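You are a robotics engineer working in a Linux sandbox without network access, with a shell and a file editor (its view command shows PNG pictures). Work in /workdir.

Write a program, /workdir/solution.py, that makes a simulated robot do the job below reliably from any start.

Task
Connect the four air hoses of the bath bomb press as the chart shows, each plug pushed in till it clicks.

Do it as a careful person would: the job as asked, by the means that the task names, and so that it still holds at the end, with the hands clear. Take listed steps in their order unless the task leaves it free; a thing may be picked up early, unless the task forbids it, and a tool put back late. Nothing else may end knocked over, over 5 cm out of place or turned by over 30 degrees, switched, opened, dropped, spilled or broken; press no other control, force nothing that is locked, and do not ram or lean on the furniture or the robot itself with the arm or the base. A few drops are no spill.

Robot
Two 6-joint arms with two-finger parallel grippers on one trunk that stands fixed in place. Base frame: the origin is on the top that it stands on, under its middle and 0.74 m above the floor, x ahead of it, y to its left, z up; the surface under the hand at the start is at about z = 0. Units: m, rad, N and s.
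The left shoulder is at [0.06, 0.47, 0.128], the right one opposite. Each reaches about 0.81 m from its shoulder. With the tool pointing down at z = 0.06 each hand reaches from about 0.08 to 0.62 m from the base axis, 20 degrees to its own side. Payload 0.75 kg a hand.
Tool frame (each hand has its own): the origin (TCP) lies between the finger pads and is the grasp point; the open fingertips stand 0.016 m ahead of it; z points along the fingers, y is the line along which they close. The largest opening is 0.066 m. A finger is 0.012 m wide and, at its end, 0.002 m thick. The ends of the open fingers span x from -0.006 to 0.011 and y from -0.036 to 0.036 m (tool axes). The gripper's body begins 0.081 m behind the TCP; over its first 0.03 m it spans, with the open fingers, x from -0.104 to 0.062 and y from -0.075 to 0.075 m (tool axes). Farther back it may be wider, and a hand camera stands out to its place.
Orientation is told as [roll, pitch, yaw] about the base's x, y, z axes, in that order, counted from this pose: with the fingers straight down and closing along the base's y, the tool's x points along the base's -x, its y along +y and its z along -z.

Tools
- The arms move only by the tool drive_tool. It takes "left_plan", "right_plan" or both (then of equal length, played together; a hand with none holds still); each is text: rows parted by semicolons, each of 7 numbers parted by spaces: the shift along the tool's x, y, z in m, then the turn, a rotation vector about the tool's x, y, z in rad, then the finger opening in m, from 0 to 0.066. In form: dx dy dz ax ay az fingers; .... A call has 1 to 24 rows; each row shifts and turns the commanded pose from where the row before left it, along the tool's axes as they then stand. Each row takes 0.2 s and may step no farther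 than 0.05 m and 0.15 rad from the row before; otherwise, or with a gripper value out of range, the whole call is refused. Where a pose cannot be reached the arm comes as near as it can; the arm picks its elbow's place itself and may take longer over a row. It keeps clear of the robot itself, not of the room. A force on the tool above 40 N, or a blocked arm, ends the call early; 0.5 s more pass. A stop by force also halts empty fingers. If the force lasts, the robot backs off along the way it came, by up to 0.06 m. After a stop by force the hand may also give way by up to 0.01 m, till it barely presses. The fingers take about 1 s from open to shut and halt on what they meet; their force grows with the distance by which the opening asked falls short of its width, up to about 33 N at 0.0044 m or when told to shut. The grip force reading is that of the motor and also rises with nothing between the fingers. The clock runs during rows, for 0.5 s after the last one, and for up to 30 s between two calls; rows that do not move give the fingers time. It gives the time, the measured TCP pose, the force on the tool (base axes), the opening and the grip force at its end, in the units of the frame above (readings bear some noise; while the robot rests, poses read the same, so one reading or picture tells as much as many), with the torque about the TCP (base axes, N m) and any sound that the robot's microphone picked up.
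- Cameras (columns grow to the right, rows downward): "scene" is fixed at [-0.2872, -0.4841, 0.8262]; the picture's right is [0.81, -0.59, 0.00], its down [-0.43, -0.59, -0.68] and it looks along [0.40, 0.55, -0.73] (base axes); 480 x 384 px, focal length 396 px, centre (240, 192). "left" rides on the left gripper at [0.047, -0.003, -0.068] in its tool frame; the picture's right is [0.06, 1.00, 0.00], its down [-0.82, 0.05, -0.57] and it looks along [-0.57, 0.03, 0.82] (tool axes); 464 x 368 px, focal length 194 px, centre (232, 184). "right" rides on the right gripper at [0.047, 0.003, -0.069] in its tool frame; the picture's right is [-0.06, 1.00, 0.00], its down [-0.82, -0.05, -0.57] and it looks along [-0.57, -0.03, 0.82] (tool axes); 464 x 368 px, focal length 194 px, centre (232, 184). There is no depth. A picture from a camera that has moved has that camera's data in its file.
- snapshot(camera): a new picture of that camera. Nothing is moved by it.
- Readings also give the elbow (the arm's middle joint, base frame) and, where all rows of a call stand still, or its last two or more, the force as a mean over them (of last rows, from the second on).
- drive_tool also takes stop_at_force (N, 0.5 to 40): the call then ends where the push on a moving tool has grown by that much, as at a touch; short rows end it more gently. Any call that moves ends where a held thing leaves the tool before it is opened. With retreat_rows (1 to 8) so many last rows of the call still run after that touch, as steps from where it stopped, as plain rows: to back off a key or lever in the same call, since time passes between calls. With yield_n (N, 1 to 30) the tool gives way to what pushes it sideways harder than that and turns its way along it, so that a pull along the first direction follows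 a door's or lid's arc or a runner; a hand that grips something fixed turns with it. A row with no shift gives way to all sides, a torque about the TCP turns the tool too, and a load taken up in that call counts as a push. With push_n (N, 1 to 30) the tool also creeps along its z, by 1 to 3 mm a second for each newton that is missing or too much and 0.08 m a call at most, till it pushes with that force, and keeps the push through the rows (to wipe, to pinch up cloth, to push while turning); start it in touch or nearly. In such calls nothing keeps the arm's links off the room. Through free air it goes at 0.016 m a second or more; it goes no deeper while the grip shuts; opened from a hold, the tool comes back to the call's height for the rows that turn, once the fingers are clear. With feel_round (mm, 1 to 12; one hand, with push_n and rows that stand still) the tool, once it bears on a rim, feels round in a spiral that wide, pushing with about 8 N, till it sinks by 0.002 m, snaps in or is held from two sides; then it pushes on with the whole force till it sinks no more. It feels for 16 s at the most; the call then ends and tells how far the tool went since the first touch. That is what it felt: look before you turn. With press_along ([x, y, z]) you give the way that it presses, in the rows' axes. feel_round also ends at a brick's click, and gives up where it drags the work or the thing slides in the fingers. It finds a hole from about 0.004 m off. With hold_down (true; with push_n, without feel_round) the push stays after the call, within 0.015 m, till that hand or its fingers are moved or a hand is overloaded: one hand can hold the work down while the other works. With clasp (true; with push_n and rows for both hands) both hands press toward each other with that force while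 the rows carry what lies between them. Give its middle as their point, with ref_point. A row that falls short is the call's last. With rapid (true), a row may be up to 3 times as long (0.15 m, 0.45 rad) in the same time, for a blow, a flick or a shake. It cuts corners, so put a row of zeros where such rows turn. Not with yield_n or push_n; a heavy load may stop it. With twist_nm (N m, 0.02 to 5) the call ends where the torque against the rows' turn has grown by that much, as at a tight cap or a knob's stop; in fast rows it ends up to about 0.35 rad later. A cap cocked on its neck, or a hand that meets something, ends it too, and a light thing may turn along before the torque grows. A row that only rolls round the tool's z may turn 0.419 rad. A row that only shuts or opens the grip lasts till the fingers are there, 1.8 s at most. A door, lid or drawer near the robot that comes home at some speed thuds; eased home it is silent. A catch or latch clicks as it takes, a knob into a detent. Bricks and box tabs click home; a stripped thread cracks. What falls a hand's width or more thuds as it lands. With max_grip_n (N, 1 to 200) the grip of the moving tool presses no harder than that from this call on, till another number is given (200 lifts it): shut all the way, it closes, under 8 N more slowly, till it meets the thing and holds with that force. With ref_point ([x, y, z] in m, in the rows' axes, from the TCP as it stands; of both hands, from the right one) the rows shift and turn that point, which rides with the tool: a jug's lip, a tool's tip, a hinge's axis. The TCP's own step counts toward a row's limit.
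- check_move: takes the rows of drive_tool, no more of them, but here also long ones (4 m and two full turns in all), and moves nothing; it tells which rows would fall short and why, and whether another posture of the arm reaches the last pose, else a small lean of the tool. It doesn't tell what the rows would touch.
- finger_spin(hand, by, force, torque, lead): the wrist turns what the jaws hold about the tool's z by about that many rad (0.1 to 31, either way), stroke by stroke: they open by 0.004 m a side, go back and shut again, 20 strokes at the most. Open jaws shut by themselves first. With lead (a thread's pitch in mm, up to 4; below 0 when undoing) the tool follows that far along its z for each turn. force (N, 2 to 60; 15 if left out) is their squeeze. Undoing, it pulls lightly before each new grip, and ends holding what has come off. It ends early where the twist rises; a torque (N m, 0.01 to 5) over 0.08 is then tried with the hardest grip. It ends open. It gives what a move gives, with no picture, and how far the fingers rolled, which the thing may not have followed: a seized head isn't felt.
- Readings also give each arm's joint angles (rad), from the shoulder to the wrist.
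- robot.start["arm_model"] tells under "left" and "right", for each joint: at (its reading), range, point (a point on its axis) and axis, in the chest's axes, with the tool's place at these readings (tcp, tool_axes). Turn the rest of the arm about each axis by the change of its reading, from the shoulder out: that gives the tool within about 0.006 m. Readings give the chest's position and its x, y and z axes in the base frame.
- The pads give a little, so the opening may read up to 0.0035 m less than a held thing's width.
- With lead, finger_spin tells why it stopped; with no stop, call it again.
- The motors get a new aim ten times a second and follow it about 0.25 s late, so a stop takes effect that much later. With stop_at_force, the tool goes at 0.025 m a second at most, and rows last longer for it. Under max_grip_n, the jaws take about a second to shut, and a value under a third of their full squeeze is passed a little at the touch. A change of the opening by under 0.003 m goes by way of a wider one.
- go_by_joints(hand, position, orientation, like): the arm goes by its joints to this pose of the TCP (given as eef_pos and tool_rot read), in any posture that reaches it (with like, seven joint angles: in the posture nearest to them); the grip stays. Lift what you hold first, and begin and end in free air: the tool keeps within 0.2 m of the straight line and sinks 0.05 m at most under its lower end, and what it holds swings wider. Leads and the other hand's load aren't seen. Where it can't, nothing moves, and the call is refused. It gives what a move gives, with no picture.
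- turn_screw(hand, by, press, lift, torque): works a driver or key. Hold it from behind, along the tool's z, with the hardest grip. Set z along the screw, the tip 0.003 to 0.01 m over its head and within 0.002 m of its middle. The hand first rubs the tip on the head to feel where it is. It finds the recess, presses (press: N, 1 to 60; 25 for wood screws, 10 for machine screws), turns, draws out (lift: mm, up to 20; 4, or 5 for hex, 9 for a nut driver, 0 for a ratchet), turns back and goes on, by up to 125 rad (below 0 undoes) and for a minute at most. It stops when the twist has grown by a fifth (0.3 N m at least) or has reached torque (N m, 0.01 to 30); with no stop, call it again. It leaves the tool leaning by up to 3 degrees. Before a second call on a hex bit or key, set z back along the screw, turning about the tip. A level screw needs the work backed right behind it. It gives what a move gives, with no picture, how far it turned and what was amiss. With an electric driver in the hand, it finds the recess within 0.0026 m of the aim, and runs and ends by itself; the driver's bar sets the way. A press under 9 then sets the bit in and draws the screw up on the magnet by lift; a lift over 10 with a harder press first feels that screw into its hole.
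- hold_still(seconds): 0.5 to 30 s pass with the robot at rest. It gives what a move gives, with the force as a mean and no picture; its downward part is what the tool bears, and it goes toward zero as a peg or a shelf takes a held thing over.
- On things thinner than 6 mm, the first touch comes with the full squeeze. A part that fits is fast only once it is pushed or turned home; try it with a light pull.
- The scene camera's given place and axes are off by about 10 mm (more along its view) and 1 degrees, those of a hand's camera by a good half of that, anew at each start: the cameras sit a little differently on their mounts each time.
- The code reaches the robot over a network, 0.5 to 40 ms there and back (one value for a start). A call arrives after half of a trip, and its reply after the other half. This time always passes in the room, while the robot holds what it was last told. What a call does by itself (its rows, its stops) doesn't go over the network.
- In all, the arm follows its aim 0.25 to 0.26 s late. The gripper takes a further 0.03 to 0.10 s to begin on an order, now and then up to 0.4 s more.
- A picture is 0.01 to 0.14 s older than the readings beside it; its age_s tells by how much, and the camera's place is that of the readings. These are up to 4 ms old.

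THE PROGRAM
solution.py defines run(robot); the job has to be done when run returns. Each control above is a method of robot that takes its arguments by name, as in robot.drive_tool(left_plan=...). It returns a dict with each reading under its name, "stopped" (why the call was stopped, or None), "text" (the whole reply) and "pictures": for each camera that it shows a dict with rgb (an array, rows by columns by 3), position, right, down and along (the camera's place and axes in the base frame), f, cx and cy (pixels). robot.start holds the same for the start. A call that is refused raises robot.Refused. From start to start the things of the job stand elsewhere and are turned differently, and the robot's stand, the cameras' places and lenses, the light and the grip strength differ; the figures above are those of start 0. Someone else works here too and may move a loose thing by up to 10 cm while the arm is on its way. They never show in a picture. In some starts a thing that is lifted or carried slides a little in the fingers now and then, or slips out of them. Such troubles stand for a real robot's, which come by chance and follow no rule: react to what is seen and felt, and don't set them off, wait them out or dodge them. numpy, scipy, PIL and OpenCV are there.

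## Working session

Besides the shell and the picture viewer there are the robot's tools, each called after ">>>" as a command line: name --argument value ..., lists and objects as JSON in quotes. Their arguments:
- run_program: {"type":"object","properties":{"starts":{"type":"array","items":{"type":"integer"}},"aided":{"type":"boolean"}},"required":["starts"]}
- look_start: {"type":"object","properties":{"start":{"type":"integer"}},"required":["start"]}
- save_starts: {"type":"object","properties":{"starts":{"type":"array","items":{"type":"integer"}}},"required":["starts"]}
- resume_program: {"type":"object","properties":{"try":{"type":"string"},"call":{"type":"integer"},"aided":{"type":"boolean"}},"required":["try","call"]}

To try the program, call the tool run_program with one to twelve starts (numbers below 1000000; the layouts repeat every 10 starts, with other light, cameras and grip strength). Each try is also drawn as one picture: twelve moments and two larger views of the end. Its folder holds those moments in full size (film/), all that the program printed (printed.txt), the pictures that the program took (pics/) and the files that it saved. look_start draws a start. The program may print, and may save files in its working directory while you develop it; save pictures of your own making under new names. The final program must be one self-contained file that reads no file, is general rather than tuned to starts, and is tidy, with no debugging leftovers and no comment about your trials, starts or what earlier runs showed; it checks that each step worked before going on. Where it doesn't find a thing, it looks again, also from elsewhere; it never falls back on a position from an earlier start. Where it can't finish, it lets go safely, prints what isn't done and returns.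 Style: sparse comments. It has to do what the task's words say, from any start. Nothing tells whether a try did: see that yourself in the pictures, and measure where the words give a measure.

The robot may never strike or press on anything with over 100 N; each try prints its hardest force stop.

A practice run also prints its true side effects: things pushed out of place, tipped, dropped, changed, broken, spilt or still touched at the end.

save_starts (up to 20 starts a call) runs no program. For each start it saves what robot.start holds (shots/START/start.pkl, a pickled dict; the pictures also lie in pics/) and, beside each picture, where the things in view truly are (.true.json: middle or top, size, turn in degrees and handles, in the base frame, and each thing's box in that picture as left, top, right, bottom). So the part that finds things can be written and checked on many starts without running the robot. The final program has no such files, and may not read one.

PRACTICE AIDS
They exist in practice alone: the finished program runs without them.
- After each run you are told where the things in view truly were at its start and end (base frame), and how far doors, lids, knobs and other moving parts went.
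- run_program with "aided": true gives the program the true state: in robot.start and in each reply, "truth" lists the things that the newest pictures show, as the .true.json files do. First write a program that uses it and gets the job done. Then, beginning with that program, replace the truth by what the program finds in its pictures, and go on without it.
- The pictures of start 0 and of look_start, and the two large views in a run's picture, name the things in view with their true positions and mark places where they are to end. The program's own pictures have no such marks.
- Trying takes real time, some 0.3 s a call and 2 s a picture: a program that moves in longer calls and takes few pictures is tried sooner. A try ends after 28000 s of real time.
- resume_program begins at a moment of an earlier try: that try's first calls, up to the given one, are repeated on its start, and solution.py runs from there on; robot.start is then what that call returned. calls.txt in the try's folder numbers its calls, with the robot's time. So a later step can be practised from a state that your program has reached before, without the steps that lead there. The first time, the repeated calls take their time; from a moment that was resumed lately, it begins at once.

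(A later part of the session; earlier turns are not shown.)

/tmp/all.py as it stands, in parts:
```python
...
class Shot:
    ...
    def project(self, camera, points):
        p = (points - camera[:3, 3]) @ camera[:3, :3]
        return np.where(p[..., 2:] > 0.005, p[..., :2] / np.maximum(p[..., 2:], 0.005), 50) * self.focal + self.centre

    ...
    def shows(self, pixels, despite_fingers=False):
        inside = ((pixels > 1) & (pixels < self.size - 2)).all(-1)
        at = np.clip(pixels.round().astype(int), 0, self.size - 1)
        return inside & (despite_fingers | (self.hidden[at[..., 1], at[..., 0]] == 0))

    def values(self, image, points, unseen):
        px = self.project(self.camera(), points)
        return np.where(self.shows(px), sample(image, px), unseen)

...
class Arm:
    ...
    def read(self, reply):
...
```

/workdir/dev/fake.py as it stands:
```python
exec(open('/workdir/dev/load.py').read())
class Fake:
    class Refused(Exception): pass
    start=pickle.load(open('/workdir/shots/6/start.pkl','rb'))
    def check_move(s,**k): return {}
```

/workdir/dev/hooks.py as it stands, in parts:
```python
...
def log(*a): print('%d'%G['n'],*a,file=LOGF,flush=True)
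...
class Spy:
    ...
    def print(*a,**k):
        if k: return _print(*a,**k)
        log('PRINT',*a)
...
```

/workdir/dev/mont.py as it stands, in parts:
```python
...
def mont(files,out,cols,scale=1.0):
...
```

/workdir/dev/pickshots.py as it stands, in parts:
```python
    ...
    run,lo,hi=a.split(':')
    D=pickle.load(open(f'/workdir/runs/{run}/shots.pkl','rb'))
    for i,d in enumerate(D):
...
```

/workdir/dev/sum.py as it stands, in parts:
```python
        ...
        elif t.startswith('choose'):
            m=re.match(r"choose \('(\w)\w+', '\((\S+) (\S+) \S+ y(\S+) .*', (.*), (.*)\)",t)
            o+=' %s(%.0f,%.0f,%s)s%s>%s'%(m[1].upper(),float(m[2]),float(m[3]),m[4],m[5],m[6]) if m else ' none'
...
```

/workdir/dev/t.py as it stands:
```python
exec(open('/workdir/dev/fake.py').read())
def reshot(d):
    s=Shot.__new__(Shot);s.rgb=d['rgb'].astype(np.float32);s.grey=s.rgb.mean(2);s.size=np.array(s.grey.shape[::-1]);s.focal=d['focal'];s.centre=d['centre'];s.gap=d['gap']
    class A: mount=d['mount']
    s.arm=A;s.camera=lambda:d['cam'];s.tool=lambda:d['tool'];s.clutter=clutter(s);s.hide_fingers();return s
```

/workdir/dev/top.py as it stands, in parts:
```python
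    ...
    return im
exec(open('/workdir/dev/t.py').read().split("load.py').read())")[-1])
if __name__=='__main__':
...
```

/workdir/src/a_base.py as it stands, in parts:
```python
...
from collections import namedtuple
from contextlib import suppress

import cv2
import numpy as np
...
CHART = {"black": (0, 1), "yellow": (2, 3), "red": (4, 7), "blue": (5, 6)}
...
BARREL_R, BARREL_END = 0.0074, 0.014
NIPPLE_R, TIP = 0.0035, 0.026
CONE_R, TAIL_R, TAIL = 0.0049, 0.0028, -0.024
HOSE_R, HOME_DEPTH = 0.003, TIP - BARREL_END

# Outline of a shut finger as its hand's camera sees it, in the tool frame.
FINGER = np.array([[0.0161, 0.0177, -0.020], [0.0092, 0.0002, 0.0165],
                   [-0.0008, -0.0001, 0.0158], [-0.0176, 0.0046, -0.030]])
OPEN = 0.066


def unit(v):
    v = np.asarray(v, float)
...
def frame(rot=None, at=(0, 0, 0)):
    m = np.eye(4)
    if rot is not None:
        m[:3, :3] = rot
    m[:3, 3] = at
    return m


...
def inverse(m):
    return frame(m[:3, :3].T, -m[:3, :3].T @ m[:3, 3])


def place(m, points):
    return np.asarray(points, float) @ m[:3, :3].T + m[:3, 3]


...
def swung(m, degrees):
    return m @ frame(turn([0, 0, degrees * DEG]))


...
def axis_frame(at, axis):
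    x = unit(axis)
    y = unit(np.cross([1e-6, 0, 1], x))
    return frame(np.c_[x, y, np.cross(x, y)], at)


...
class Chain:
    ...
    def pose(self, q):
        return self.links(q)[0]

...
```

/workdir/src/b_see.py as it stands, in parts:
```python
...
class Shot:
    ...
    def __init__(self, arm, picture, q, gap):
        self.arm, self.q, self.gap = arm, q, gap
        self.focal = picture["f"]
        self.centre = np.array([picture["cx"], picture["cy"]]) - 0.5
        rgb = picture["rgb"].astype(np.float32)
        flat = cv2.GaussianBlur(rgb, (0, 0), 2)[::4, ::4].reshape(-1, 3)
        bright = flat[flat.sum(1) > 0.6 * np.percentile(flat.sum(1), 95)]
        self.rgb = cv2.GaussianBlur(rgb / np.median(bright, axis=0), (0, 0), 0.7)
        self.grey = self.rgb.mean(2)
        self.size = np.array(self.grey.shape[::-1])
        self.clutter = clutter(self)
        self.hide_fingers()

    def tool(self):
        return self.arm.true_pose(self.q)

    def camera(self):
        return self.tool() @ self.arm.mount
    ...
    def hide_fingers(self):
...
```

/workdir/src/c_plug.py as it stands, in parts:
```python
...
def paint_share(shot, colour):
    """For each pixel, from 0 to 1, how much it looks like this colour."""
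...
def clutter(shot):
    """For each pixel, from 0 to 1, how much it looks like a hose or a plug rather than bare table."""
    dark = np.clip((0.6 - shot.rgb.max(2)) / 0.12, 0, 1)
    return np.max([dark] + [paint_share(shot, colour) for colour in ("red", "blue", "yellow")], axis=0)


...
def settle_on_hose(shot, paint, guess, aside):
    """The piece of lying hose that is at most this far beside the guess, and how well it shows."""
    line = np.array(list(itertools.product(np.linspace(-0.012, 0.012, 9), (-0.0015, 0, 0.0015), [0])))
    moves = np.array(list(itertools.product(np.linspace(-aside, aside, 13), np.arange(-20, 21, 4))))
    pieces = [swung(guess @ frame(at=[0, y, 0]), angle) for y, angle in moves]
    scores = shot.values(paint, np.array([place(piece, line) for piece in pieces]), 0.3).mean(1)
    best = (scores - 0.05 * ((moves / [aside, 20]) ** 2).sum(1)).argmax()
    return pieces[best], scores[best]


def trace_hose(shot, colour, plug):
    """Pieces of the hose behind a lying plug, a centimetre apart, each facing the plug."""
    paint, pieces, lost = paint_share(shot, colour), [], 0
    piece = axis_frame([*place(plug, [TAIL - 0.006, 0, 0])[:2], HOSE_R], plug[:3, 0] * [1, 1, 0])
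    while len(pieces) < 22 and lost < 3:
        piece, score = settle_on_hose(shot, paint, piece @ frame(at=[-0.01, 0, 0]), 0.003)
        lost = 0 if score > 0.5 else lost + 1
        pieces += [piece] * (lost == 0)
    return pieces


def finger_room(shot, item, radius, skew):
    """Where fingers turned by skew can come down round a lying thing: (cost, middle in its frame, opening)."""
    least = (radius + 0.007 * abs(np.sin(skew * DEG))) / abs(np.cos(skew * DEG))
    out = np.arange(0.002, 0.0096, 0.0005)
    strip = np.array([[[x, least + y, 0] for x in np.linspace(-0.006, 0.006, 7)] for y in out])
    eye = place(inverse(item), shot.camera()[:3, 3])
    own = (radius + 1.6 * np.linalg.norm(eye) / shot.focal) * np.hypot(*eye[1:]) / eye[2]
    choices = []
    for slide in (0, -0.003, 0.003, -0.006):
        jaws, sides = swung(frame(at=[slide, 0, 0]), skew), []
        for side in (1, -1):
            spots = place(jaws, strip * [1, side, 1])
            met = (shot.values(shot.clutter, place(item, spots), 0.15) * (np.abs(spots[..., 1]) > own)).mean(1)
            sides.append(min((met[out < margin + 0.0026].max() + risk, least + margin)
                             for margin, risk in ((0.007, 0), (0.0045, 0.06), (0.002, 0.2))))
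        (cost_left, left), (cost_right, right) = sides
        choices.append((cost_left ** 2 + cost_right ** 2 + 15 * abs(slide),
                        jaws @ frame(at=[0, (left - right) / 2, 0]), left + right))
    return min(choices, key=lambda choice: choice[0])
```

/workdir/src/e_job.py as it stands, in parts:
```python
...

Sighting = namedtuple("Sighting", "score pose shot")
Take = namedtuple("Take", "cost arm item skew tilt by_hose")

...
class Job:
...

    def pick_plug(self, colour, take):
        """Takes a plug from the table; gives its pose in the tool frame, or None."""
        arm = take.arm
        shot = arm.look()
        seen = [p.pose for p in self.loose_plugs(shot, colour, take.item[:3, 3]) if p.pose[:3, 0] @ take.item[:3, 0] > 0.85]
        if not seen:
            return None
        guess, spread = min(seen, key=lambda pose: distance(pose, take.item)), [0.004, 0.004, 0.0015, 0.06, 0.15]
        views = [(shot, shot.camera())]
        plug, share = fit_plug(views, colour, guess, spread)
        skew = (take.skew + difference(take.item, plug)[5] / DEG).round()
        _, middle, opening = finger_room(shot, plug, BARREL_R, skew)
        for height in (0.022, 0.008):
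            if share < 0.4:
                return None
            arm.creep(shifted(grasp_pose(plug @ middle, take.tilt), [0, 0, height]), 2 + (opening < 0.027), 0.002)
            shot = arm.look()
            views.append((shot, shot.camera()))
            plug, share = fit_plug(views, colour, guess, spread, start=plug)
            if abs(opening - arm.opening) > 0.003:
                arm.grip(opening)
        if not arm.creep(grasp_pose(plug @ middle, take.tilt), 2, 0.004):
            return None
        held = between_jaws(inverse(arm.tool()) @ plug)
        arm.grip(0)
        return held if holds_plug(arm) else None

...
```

View /workdir/dev/a.png

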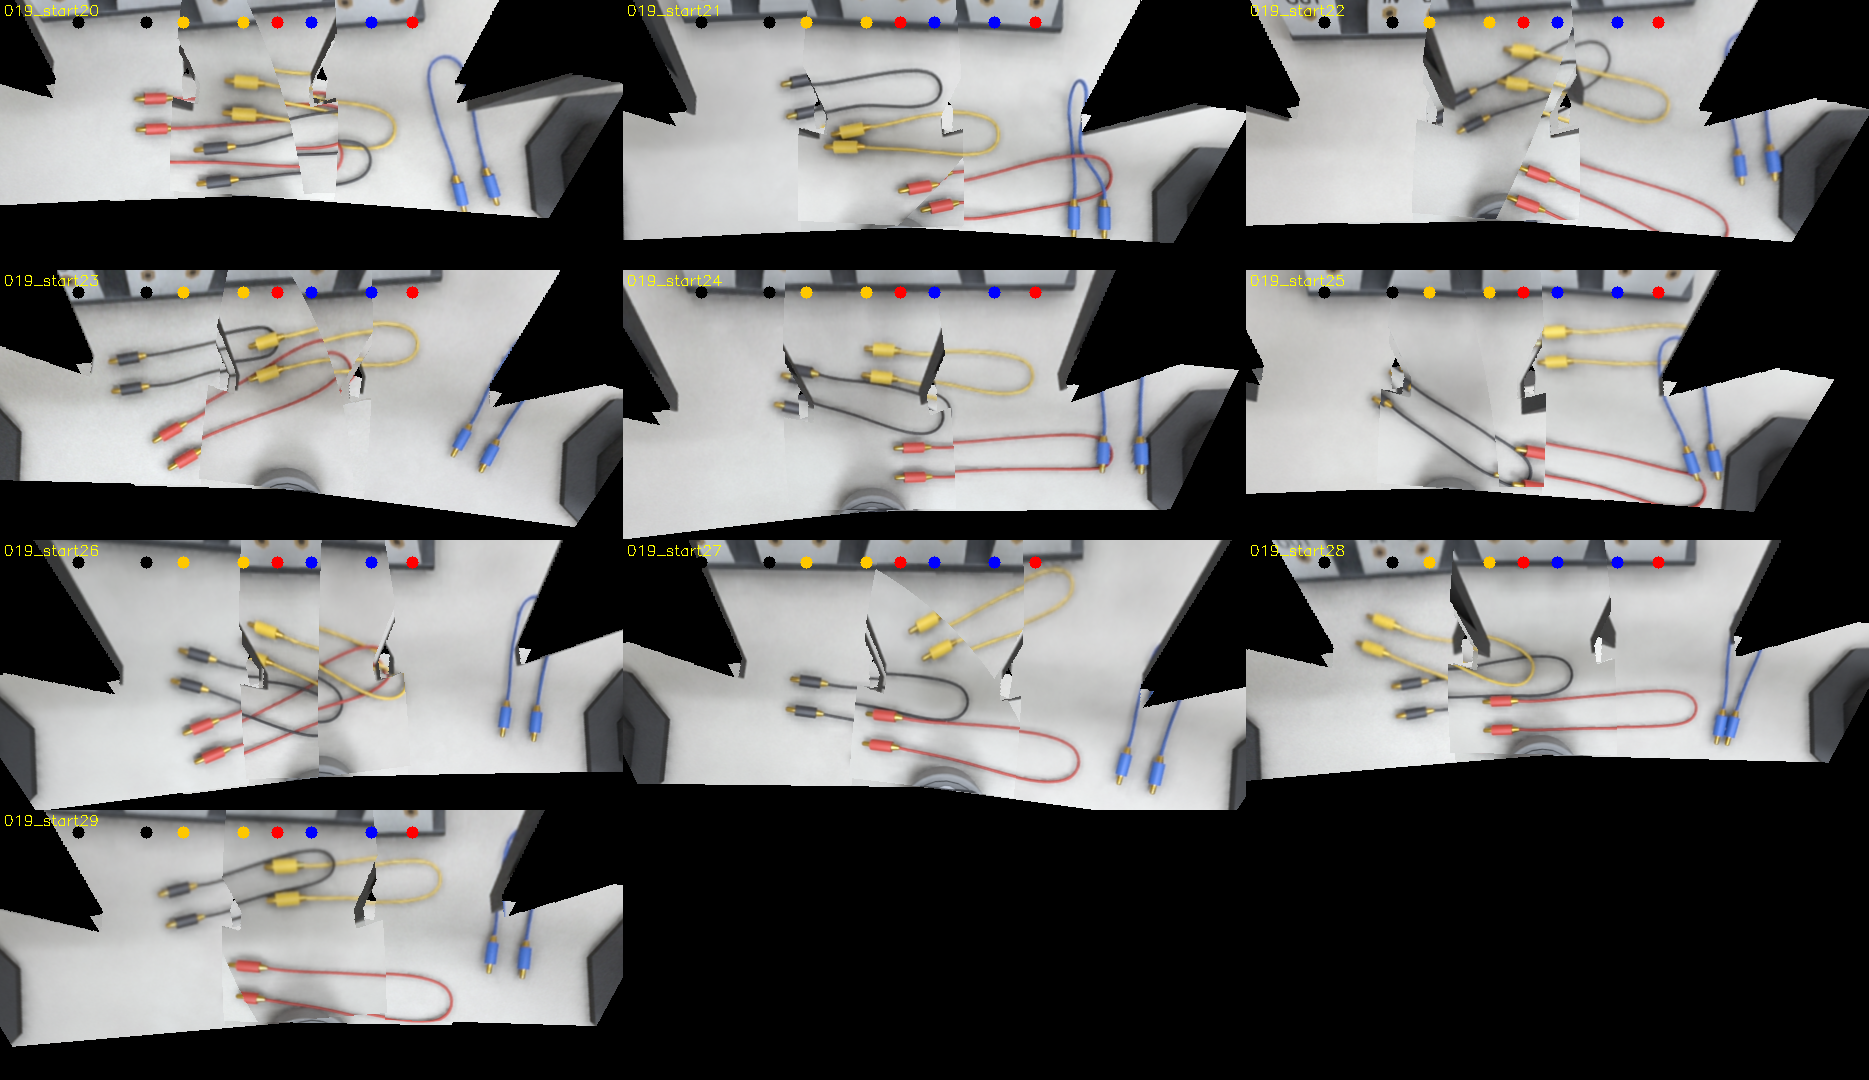

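```bash
cd /workdir && rm -rf src_v2 && cp -r src src_v2 && python3 - <<'E'
import re
p='src/c_plug.py';s=open(p).read()
old=s[s.index('def trace_hose'):s.index('def finger_room')]
new='''def trace_hose(shots, colour, plug):
    """Sightings of the hose behind a lying plug, a centimetre apart, each facing the plug."""
    paints, pieces, lost = [paint_share(shot, colour) for shot in shots], [], 0
    piece = axis_frame([*place(plug, [TAIL, 0, 0])[:2], HOSE_R], plug[:3, 0] * [1, 1, 0])
    while len(pieces) < 23 and lost < 3:
        seen = max((settle_on_hose(shot, paint, piece @ frame(at=[-0.01, 0, 0]), 0.003)
                    for shot, paint in zip(shots, paints)), key=lambda sighting: sighting.score)
        piece, lost = seen.pose, 0 if seen.score > 0.5 else lost + 1
        pieces.append(seen)
    return pieces[:len(pieces) - lost]


def hose_mask(shot, colours):
    """An image that is 1 on long, thin things of these colours."""
    mask = np.zeros(shot.grey.shape, np.float32)
    for colour in colours:
        paint = ((paint_share(shot, colour) > 0.6) & (shot.hidden == 0)).astype(np.uint8)
        paint -= cv2.morphologyEx(paint, cv2.MORPH_OPEN, np.ones((25, 25), np.uint8))
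        _, labels, stats, _ = cv2.connectedComponentsWithStats(paint)
        mask[(paint > 0) & (stats[labels, 2:4].max(-1) > 28)] = 1
    return mask


'''
s=s.replace(old,new)
s=s.replace('''    return pieces[best], scores[best]''','''    return Sighting(scores[best], pieces[best], shot)''')
s=s.replace('''    """The piece of lying hose that is at most this far beside the guess, and how well it shows."""''','''    """The piece of lying hose that is at most this far beside the guess."""''')
open(p,'w').write(s)
p='src/e_job.py';s=open(p).read()
s=s.replace('''Sighting = namedtuple("Sighting", "score pose shot")
''','')
open(p,'w').write(s)
p='src/a_base.py';s=open(p).read()
s=s.replace('''OPEN = 0.066
''','''OPEN = 0.066

Sighting = namedtuple("Sighting", "score pose shot")
''')
open(p,'w').write(s)
E
cat > dev/cover.py <<'E'
exec(open('/workdir/dev/t.py').read())
import re
ims=[]
for run in sys.argv[1:]:
    D=pickle.load(open(f'/workdir/runs/{run}/shots.pkl','rb'))
    for l in open(f'/workdir/runs/{run}/log.txt'):
        m=re.match(r"(\d+) find #(\d+) (\w+) \[(.*?)\] ",l)
        if not m or int(m[1])>340: continue
        d=D[int(m[2])];c=m[3];s=reshot(d);others=[o for o in CHART if o!=c and set(CHART[o])&d['seated']]
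        mask=hose_mask(s,others);im=(np.clip(s.rgb*.75,0,1)**.8*255).astype(np.uint8)[...,::-1].copy();flag=False;txt=''
        for x,y,a in re.findall(r"\((\S+) (\S+) \S+ y(\S+) ",m[4]):
            plug=swung(frame(at=[float(x)/1e3,float(y)/1e3,BARREL_R]),float(a))
            pieces=trace_hose([s],c,plug)
            lx=place(inverse(d['P']),plug[:3,3])[0]
            box=np.array(list(itertools.product(np.linspace(-.02,.02,11),np.linspace(-.008,.008,5),np.linspace(0,np.interp(lx,[-.19,-.06],[.012,.04]),5))))
            o=s.values(mask,place(plug,box),0).mean()
            cr=[k for k,p in enumerate(pieces) if s.values(mask,place(p.pose,[[x,0,0] for x in (-.004,-.002,0,.002,.004)]),0).max()>.7]
            for k,p in enumerate(pieces): cv2.circle(im,tuple(s.project(d['cam'],p.pose[:3,3]).round().astype(int)),2 if k in cr else 1,(255,0,255) if k in cr else (0,255,0),-1)
            txt+=' %.2f%s'%(o,cr);flag|=o>0.005 or bool(cr)
        if flag:
            im=im[::-1,::-1].copy();cv2.putText(im,run[-2:]+' '+m[1]+c[:3]+txt,(3,15),0,.45,(0,255,255));ims.append(im);print(run,m[1],c,txt)
print(len(ims));mont(ims[:20],'/workdir/dev/a.png',4)
E
python3 dev/cover.py $(cd runs; ls -d 019_* 018_*)
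```

```text
018_start1 93 yellow  0.01[] 0.12[]
018_start1 128 yellow  0.12[]
018_start1 193 red  0.06[]
018_start1 230 blue  0.01[5, 6] 0.00[6]
018_start1 259 blue  0.02[8]
018_start2 97 yellow  0.17[] 0.00[]
018_start2 131 yellow  0.03[]
018_start2 182 red  0.00[] 0.11[]
018_start2 314 blue  0.11[]
018_start4 232 blue  0.08[] 0.00[]
018_start4 252 blue  0.03[] 0.13[]
018_start4 282 blue  0.06[]
018_start6 156 red  0.00[3] 0.00[8]
018_start6 212 red  0.00[13, 19]
018_start7 98 yellow  0.12[] 0.00[]
018_start8 102 yellow  0.09[] 0.00[0]
018_start8 131 yellow  0.02[]
018_start8 151 yellow  0.09[]
018_start8 162 yellow  0.06[0]
018_start8 185 yellow  0.22[]
018_start8 201 yellow  0.28[]
018_start8 230 red  0.03[] 0.00[]
018_start8 252 red  0.03[] 0.00[]
018_start8 302 red  0.05[] 0.00[]
018_start9 122 yellow  0.18[] 0.00[]
018_start9 156 yellow  0.08[]
018_start9 189 red  0.00[] 0.12[]
018_start9 252 red  0.00[3]
019_start20 106 black  0.00[3, 4] 0.00[]
019_start20 237 yellow  0.02[4] 0.00[4, 5]
019_start20 259 yellow  0.00[4, 5, 9, 10] 0.00[]
019_start20 292 yellow  0.01[]
019_start21 263 blue  0.00[5] 0.00[]
019_start21 297 blue  0.02[8]
019_start22 105 yellow  0.00[] 0.20[]
019_start22 137 yellow  0.03[]
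019_start23 127 blue  0.00[] 0.16[]
019_start23 194 yellow  0.10[] 0.10[]
019_start23 262 red  0.03[5, 6, 10, 11] 0.29[]
019_start23 292 red  0.00[] 0.23[]
019_start23 328 red  0.21[0, 1]
019_start24 236 blue  0.08[] 0.00[]
019_start24 261 blue  0.03[] 0.05[]
019_start24 293 blue  0.05[]
019_start25 227 blue  0.00[3] 0.00[8, 13]
019_start25 259 blue  0.04[]
019_start26 245 red  0.00[3] 0.00[7, 8]
019_start26 299 red  0.03[]
019_start27 199 red  0.00[] 0.03[]
019_start28 324 black  0.00[3, 11, 12, 15, 16] 0.00[15, 16]
019_start29 237 red  0.00[] 0.43[]
019_start29 265 red  0.00[] 0.23[0]
52
```

View /workdir/dev/a.png

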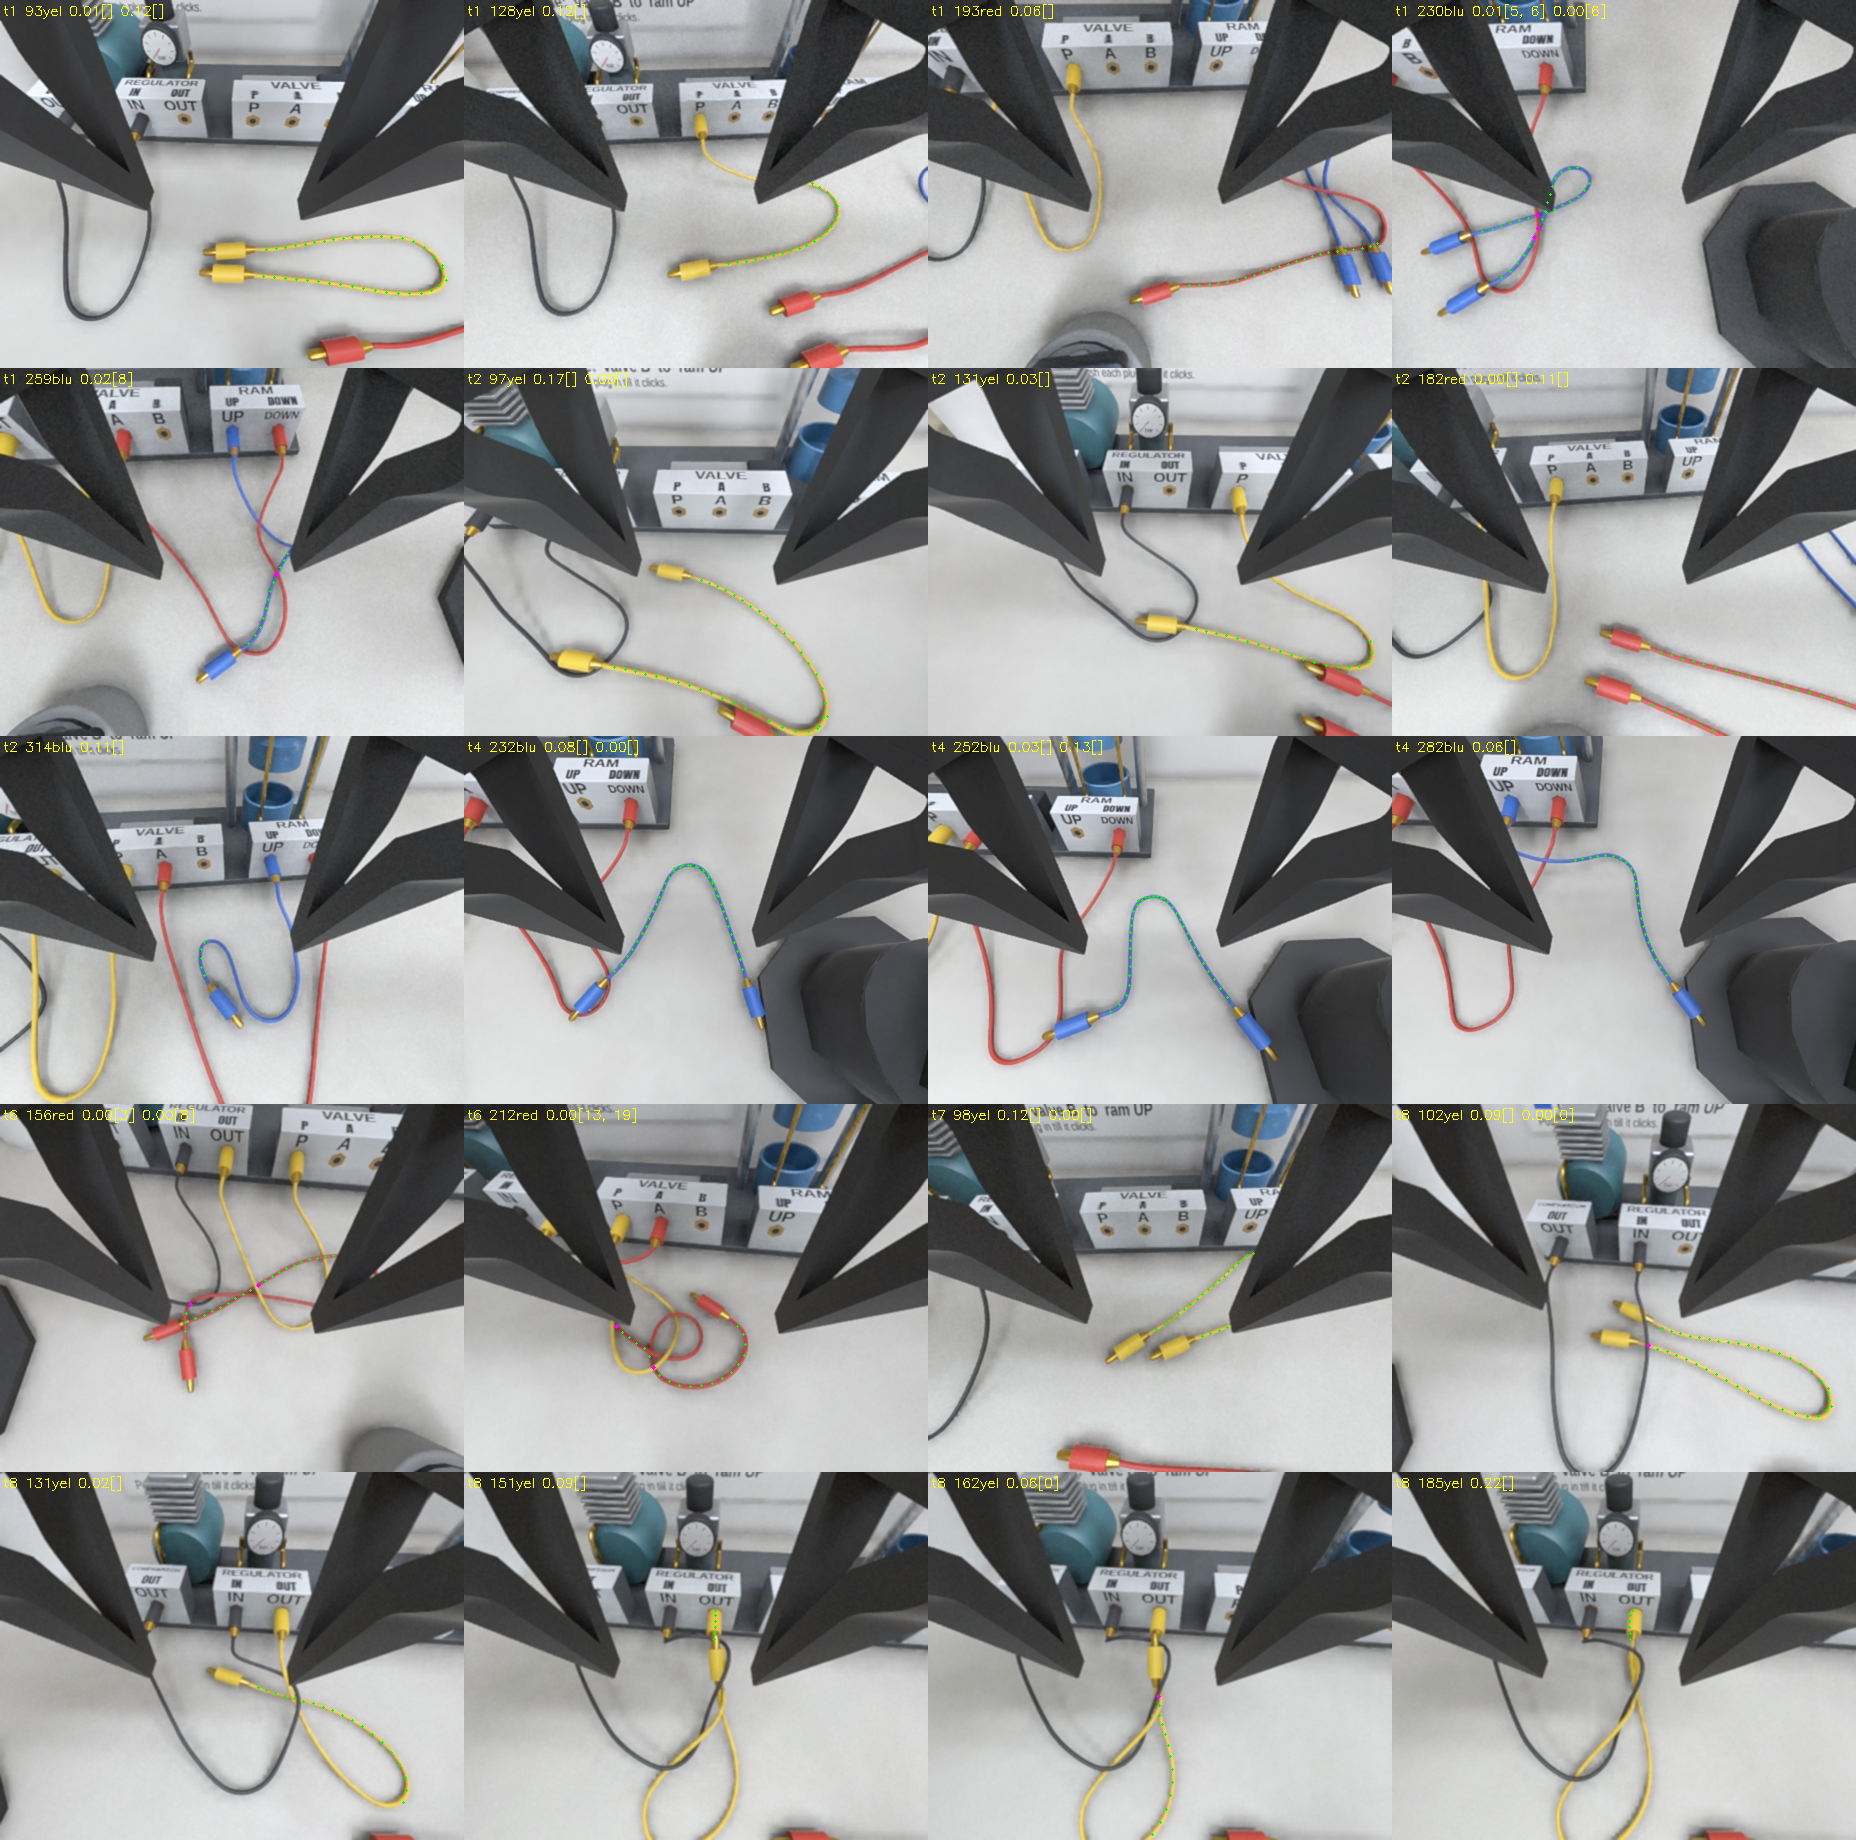

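```bash
cd /workdir && cat > dev/dark.py <<'E'
exec(open('/workdir/dev/t.py').read())
ims=[]
for run,n in (('018_start1',93),('018_start2',97),('018_start2',314),('018_start8',102),('019_start22',105),('019_start23',127),('019_start23',262),('019_start20',237)):
    d=[d for d in pickle.load(open(f'/workdir/runs/{run}/shots.pkl','rb')) if int(d['tag'].split()[0])==n][0]
    s=reshot(d);top=s.rgb.max(2);sat=(top-s.rgb.min(2))/(top+.1)
    im=(np.clip(s.rgb*.75,0,1)**.8*255).astype(np.uint8)[...,::-1].copy()
    for lim,c in ((.6,(255,255,0)),(.53,(0,255,0)),(.46,(255,0,255))): im[(top<lim)&(sat<.3)&(s.hidden==0)]=c
    ims.append(im[::-1,::-1].copy())
mont(ims,'/workdir/dev/a.png',4)
E
python3 dev/dark.py
```

```text
(no output)
```

View /workdir/dev/a.png

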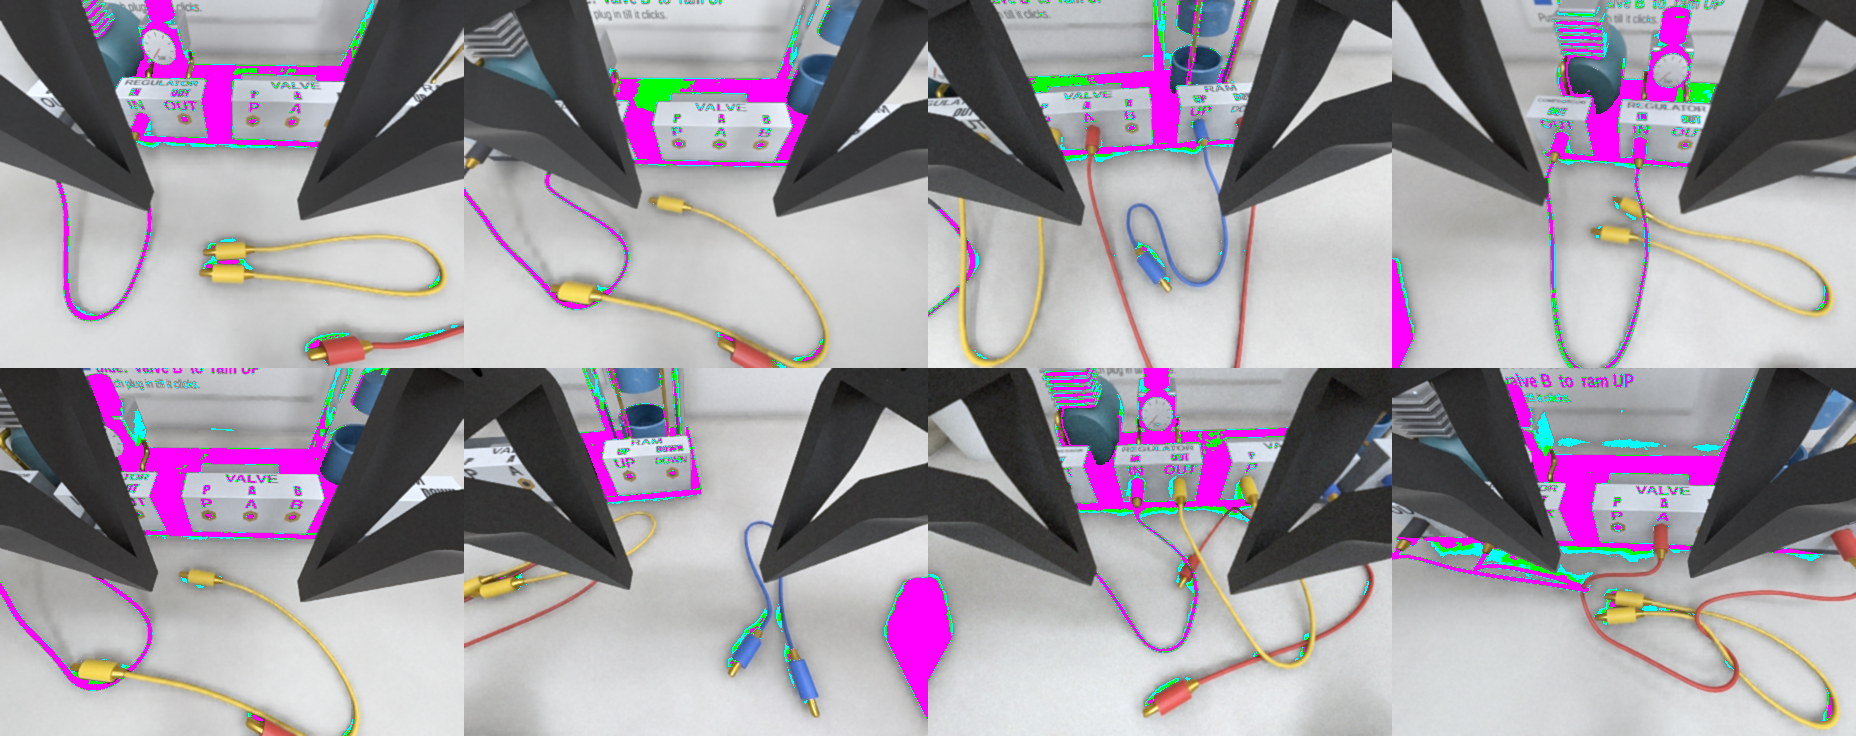

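```bash
cd /workdir && python3 - <<'E'
p='src/c_plug.py';s=open(p).read()
old=s[s.index('def hose_mask'):s.index('def finger_room')]
new='''def hose_mask(shot, colour):
    """An image that is 1 on long things of this colour."""
    paint = (paint_share(shot, colour) > 0.6) & (shot.clutter > 0.6) & (shot.hidden == 0)
    _, labels, stats, _ = cv2.connectedComponentsWithStats(paint.astype(np.uint8))
    return (paint & (stats[:, 2:4].max(1) > 60)[labels]).astype(np.float32)


def lain_on(shot, item, top, colours):
    """Whether a hose of one of these colours hides some of these points on the top of a lying thing."""
    return any(shot.values(shot.hoses[colour], place(item, top), 0).max() > 0.7 for colour in colours)


'''
s=s.replace(old,new)
open(p,'w').write(s)
p='src/a_base.py';s=open(p).read()
s=s.replace('''HOSE_R, HOME_DEPTH = 0.003, TIP - BARREL_END
''','''HOSE_R, HOME_DEPTH = 0.003, TIP - BARREL_END
PLUG_TOP = np.array([[x, y * (abs(x) < 0.012), 0.005 if abs(x) < 0.012 else 0.001]
                     for x in np.arange(-0.03, 0.024, 0.0025) for y in (-0.0035, 0, 0.0035)])
HOSE_TOP = np.linspace([-0.005, 0, 0], [0.005, 0, 0], 6)
''')
open(p,'w').write(s)
p='src/b_see.py';s=open(p).read()
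s=s.replace('''        self.clutter = clutter(self)
        self.hide_fingers()
''','''        self.clutter = clutter(self)
        self.hide_fingers()

    @cached_property
    def hoses(self):
        return {colour: hose_mask(self, colour) for colour in CHART}
''')
open(p,'w').write(s)
p='src/a_base.py';s=open(p).read()
s=s.replace('''from contextlib import suppress
''','''from contextlib import suppress
from functools import cached_property
''')
open(p,'w').write(s)
E
cat > dev/cover.py <<'E'
exec(open('/workdir/dev/t.py').read())
import re
ims=[]
for run in sys.argv[1:]:
    D=pickle.load(open(f'/workdir/runs/{run}/shots.pkl','rb'))
    for l in open(f'/workdir/runs/{run}/log.txt'):
        m=re.match(r"(\d+) find #(\d+) (\w+) \[(.*?)\] ",l)
        if not m or int(m[1])>340: continue
        d=D[int(m[2])];c=m[3];s=reshot(d);others=[o for o in CHART if o!=c and set(CHART[o])&d['seated']];loose=[o for o in CHART if o!=c and o not in others]
        im=(np.clip(s.rgb*.75,0,1)**.8*255).astype(np.uint8)[...,::-1].copy();flag=False;txt='';show=False
        for x,y,a in re.findall(r"\((\S+) (\S+) \S+ y(\S+) ",m[4]):
            plug=swung(frame(at=[float(x)/1e3,float(y)/1e3,BARREL_R]),float(a))
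            pieces=trace_hose([s],c,plug)
            o='A'*lain_on(s,plug,PLUG_TOP,others)+'L'*lain_on(s,plug,PLUG_TOP,loose)
            cr=[k for k,p in enumerate(pieces) if lain_on(s,p.pose,HOSE_TOP,others)]
            for k,p in enumerate(pieces): cv2.circle(im,tuple(s.project(d['cam'],p.pose[:3,3]).round().astype(int)),2 if k in cr else 1,(255,0,255) if k in cr else (0,255,0),-1)
            txt+=' %s%s'%(o,cr);flag|=bool(o) or bool(cr);show|=bool(o)
        if flag:
            im=im[::-1,::-1].copy();cv2.putText(im,run[-2:]+' '+m[1]+c[:3]+txt,(3,15),0,.45,(0,255,255));print(run,m[1],c,txt)
            if show: ims.append(im)
    for i,d in enumerate(D):
        if 'pick_plug' in d['tag'] and d.get('plug') is not None and int(d['tag'].split()[0])<340:
            s=reshot(d);on=[o for o in CHART if o!=d['colour'] and lain_on(s,d['plug'],PLUG_TOP,[o])]
            if on: print('    pick',run,i,d['tag'],d['colour'],on,[bool(set(CHART[o])&d['seated']) for o in on])
print(len(ims));mont(ims[:16],'/workdir/dev/a.png',4)
E
python3 dev/cover.py $(cd runs; ls -d 019_* 018_*)
```

```text
018_start1 230 blue  [5, 6] [6]
018_start1 259 blue  [8]
    pick 018_start4 50 255 pick_plug blue ['black'] [True]
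    pick 018_start4 59 317 pick_plug blue ['black'] [True]
    pick 018_start4 60 320 pick_plug blue ['black'] [True]
018_start6 156 red  [] [7, 8]
018_start6 212 red  [13, 19]
    pick 018_start7 56 294 pick_plug blue ['black'] [True]
018_start8 102 yellow  A[] [0]
018_start8 131 yellow  [4, 5]
018_start8 162 yellow  [0]
018_start8 185 yellow  A[]
018_start8 201 yellow  A[]
    pick 018_start8 25 105 pick_plug yellow ['black'] [True]
    pick 018_start8 26 107 pick_plug yellow ['black'] [True]
    pick 018_start8 27 109 pick_plug yellow ['black'] [True]
018_start9 211 red  [] [3]
018_start9 252 red  [3]
018_start9 272 red  [3]
019_start20 106 black  [3, 4] []
019_start20 237 yellow  [4] [4, 5]
019_start20 259 yellow  A[9, 10] []
019_start21 263 blue  [5] []
019_start21 297 blue  [8]
    pick 019_start22 49 315 pick_plug blue ['black'] [True]
019_start23 262 red  [5, 6, 10, 11] A[]
019_start23 292 red  [] A[]
019_start23 328 red  A[0, 1, 8]
    pick 019_start23 36 166 pick_plug blue ['black'] [True]
    pick 019_start23 51 267 pick_plug red ['yellow'] [True]
    pick 019_start23 52 270 pick_plug red ['yellow'] [True]
    pick 019_start23 53 274 pick_plug red ['yellow'] [True]
    pick 019_start23 62 333 pick_plug red ['yellow'] [True]
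    pick 019_start23 63 336 pick_plug red ['yellow'] [True]
    pick 019_start23 64 339 pick_plug red ['yellow'] [True]
    pick 019_start24 46 242 pick_plug blue ['black'] [True]
    pick 019_start24 53 270 pick_plug blue ['black'] [True]
019_start25 227 blue  [3] [8]
    pick 019_start25 46 234 pick_plug blue ['black'] [True]
    pick 019_start25 47 236 pick_plug blue ['black'] [True]
019_start26 245 red  [3] [7, 8]
    pick 019_start26 41 214 pick_plug blue ['black'] [True]
019_start28 324 black  [3, 11, 12, 15, 16] [15, 16]
    pick 019_start28 33 194 pick_plug blue ['black'] [False]
    pick 019_start28 35 199 pick_plug blue ['black'] [False]
019_start29 237 red  [] A[]
019_start29 265 red  [] A[0, 1]
    pick 019_start29 32 143 pick_plug yellow ['black'] [True]
    pick 019_start29 41 207 pick_plug blue ['black'] [True]
    pick 019_start29 45 245 pick_plug red ['yellow'] [True]
    pick 019_start29 46 248 pick_plug red ['yellow'] [True]
    pick 019_start29 47 251 pick_plug red ['yellow'] [True]
    pick 019_start29 50 298 pick_plug red ['yellow'] [True]
    pick 019_start29 51 301 pick_plug red ['yellow'] [True]
    pick 019_start29 52 304 pick_plug red ['yellow'] [True]
9
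```

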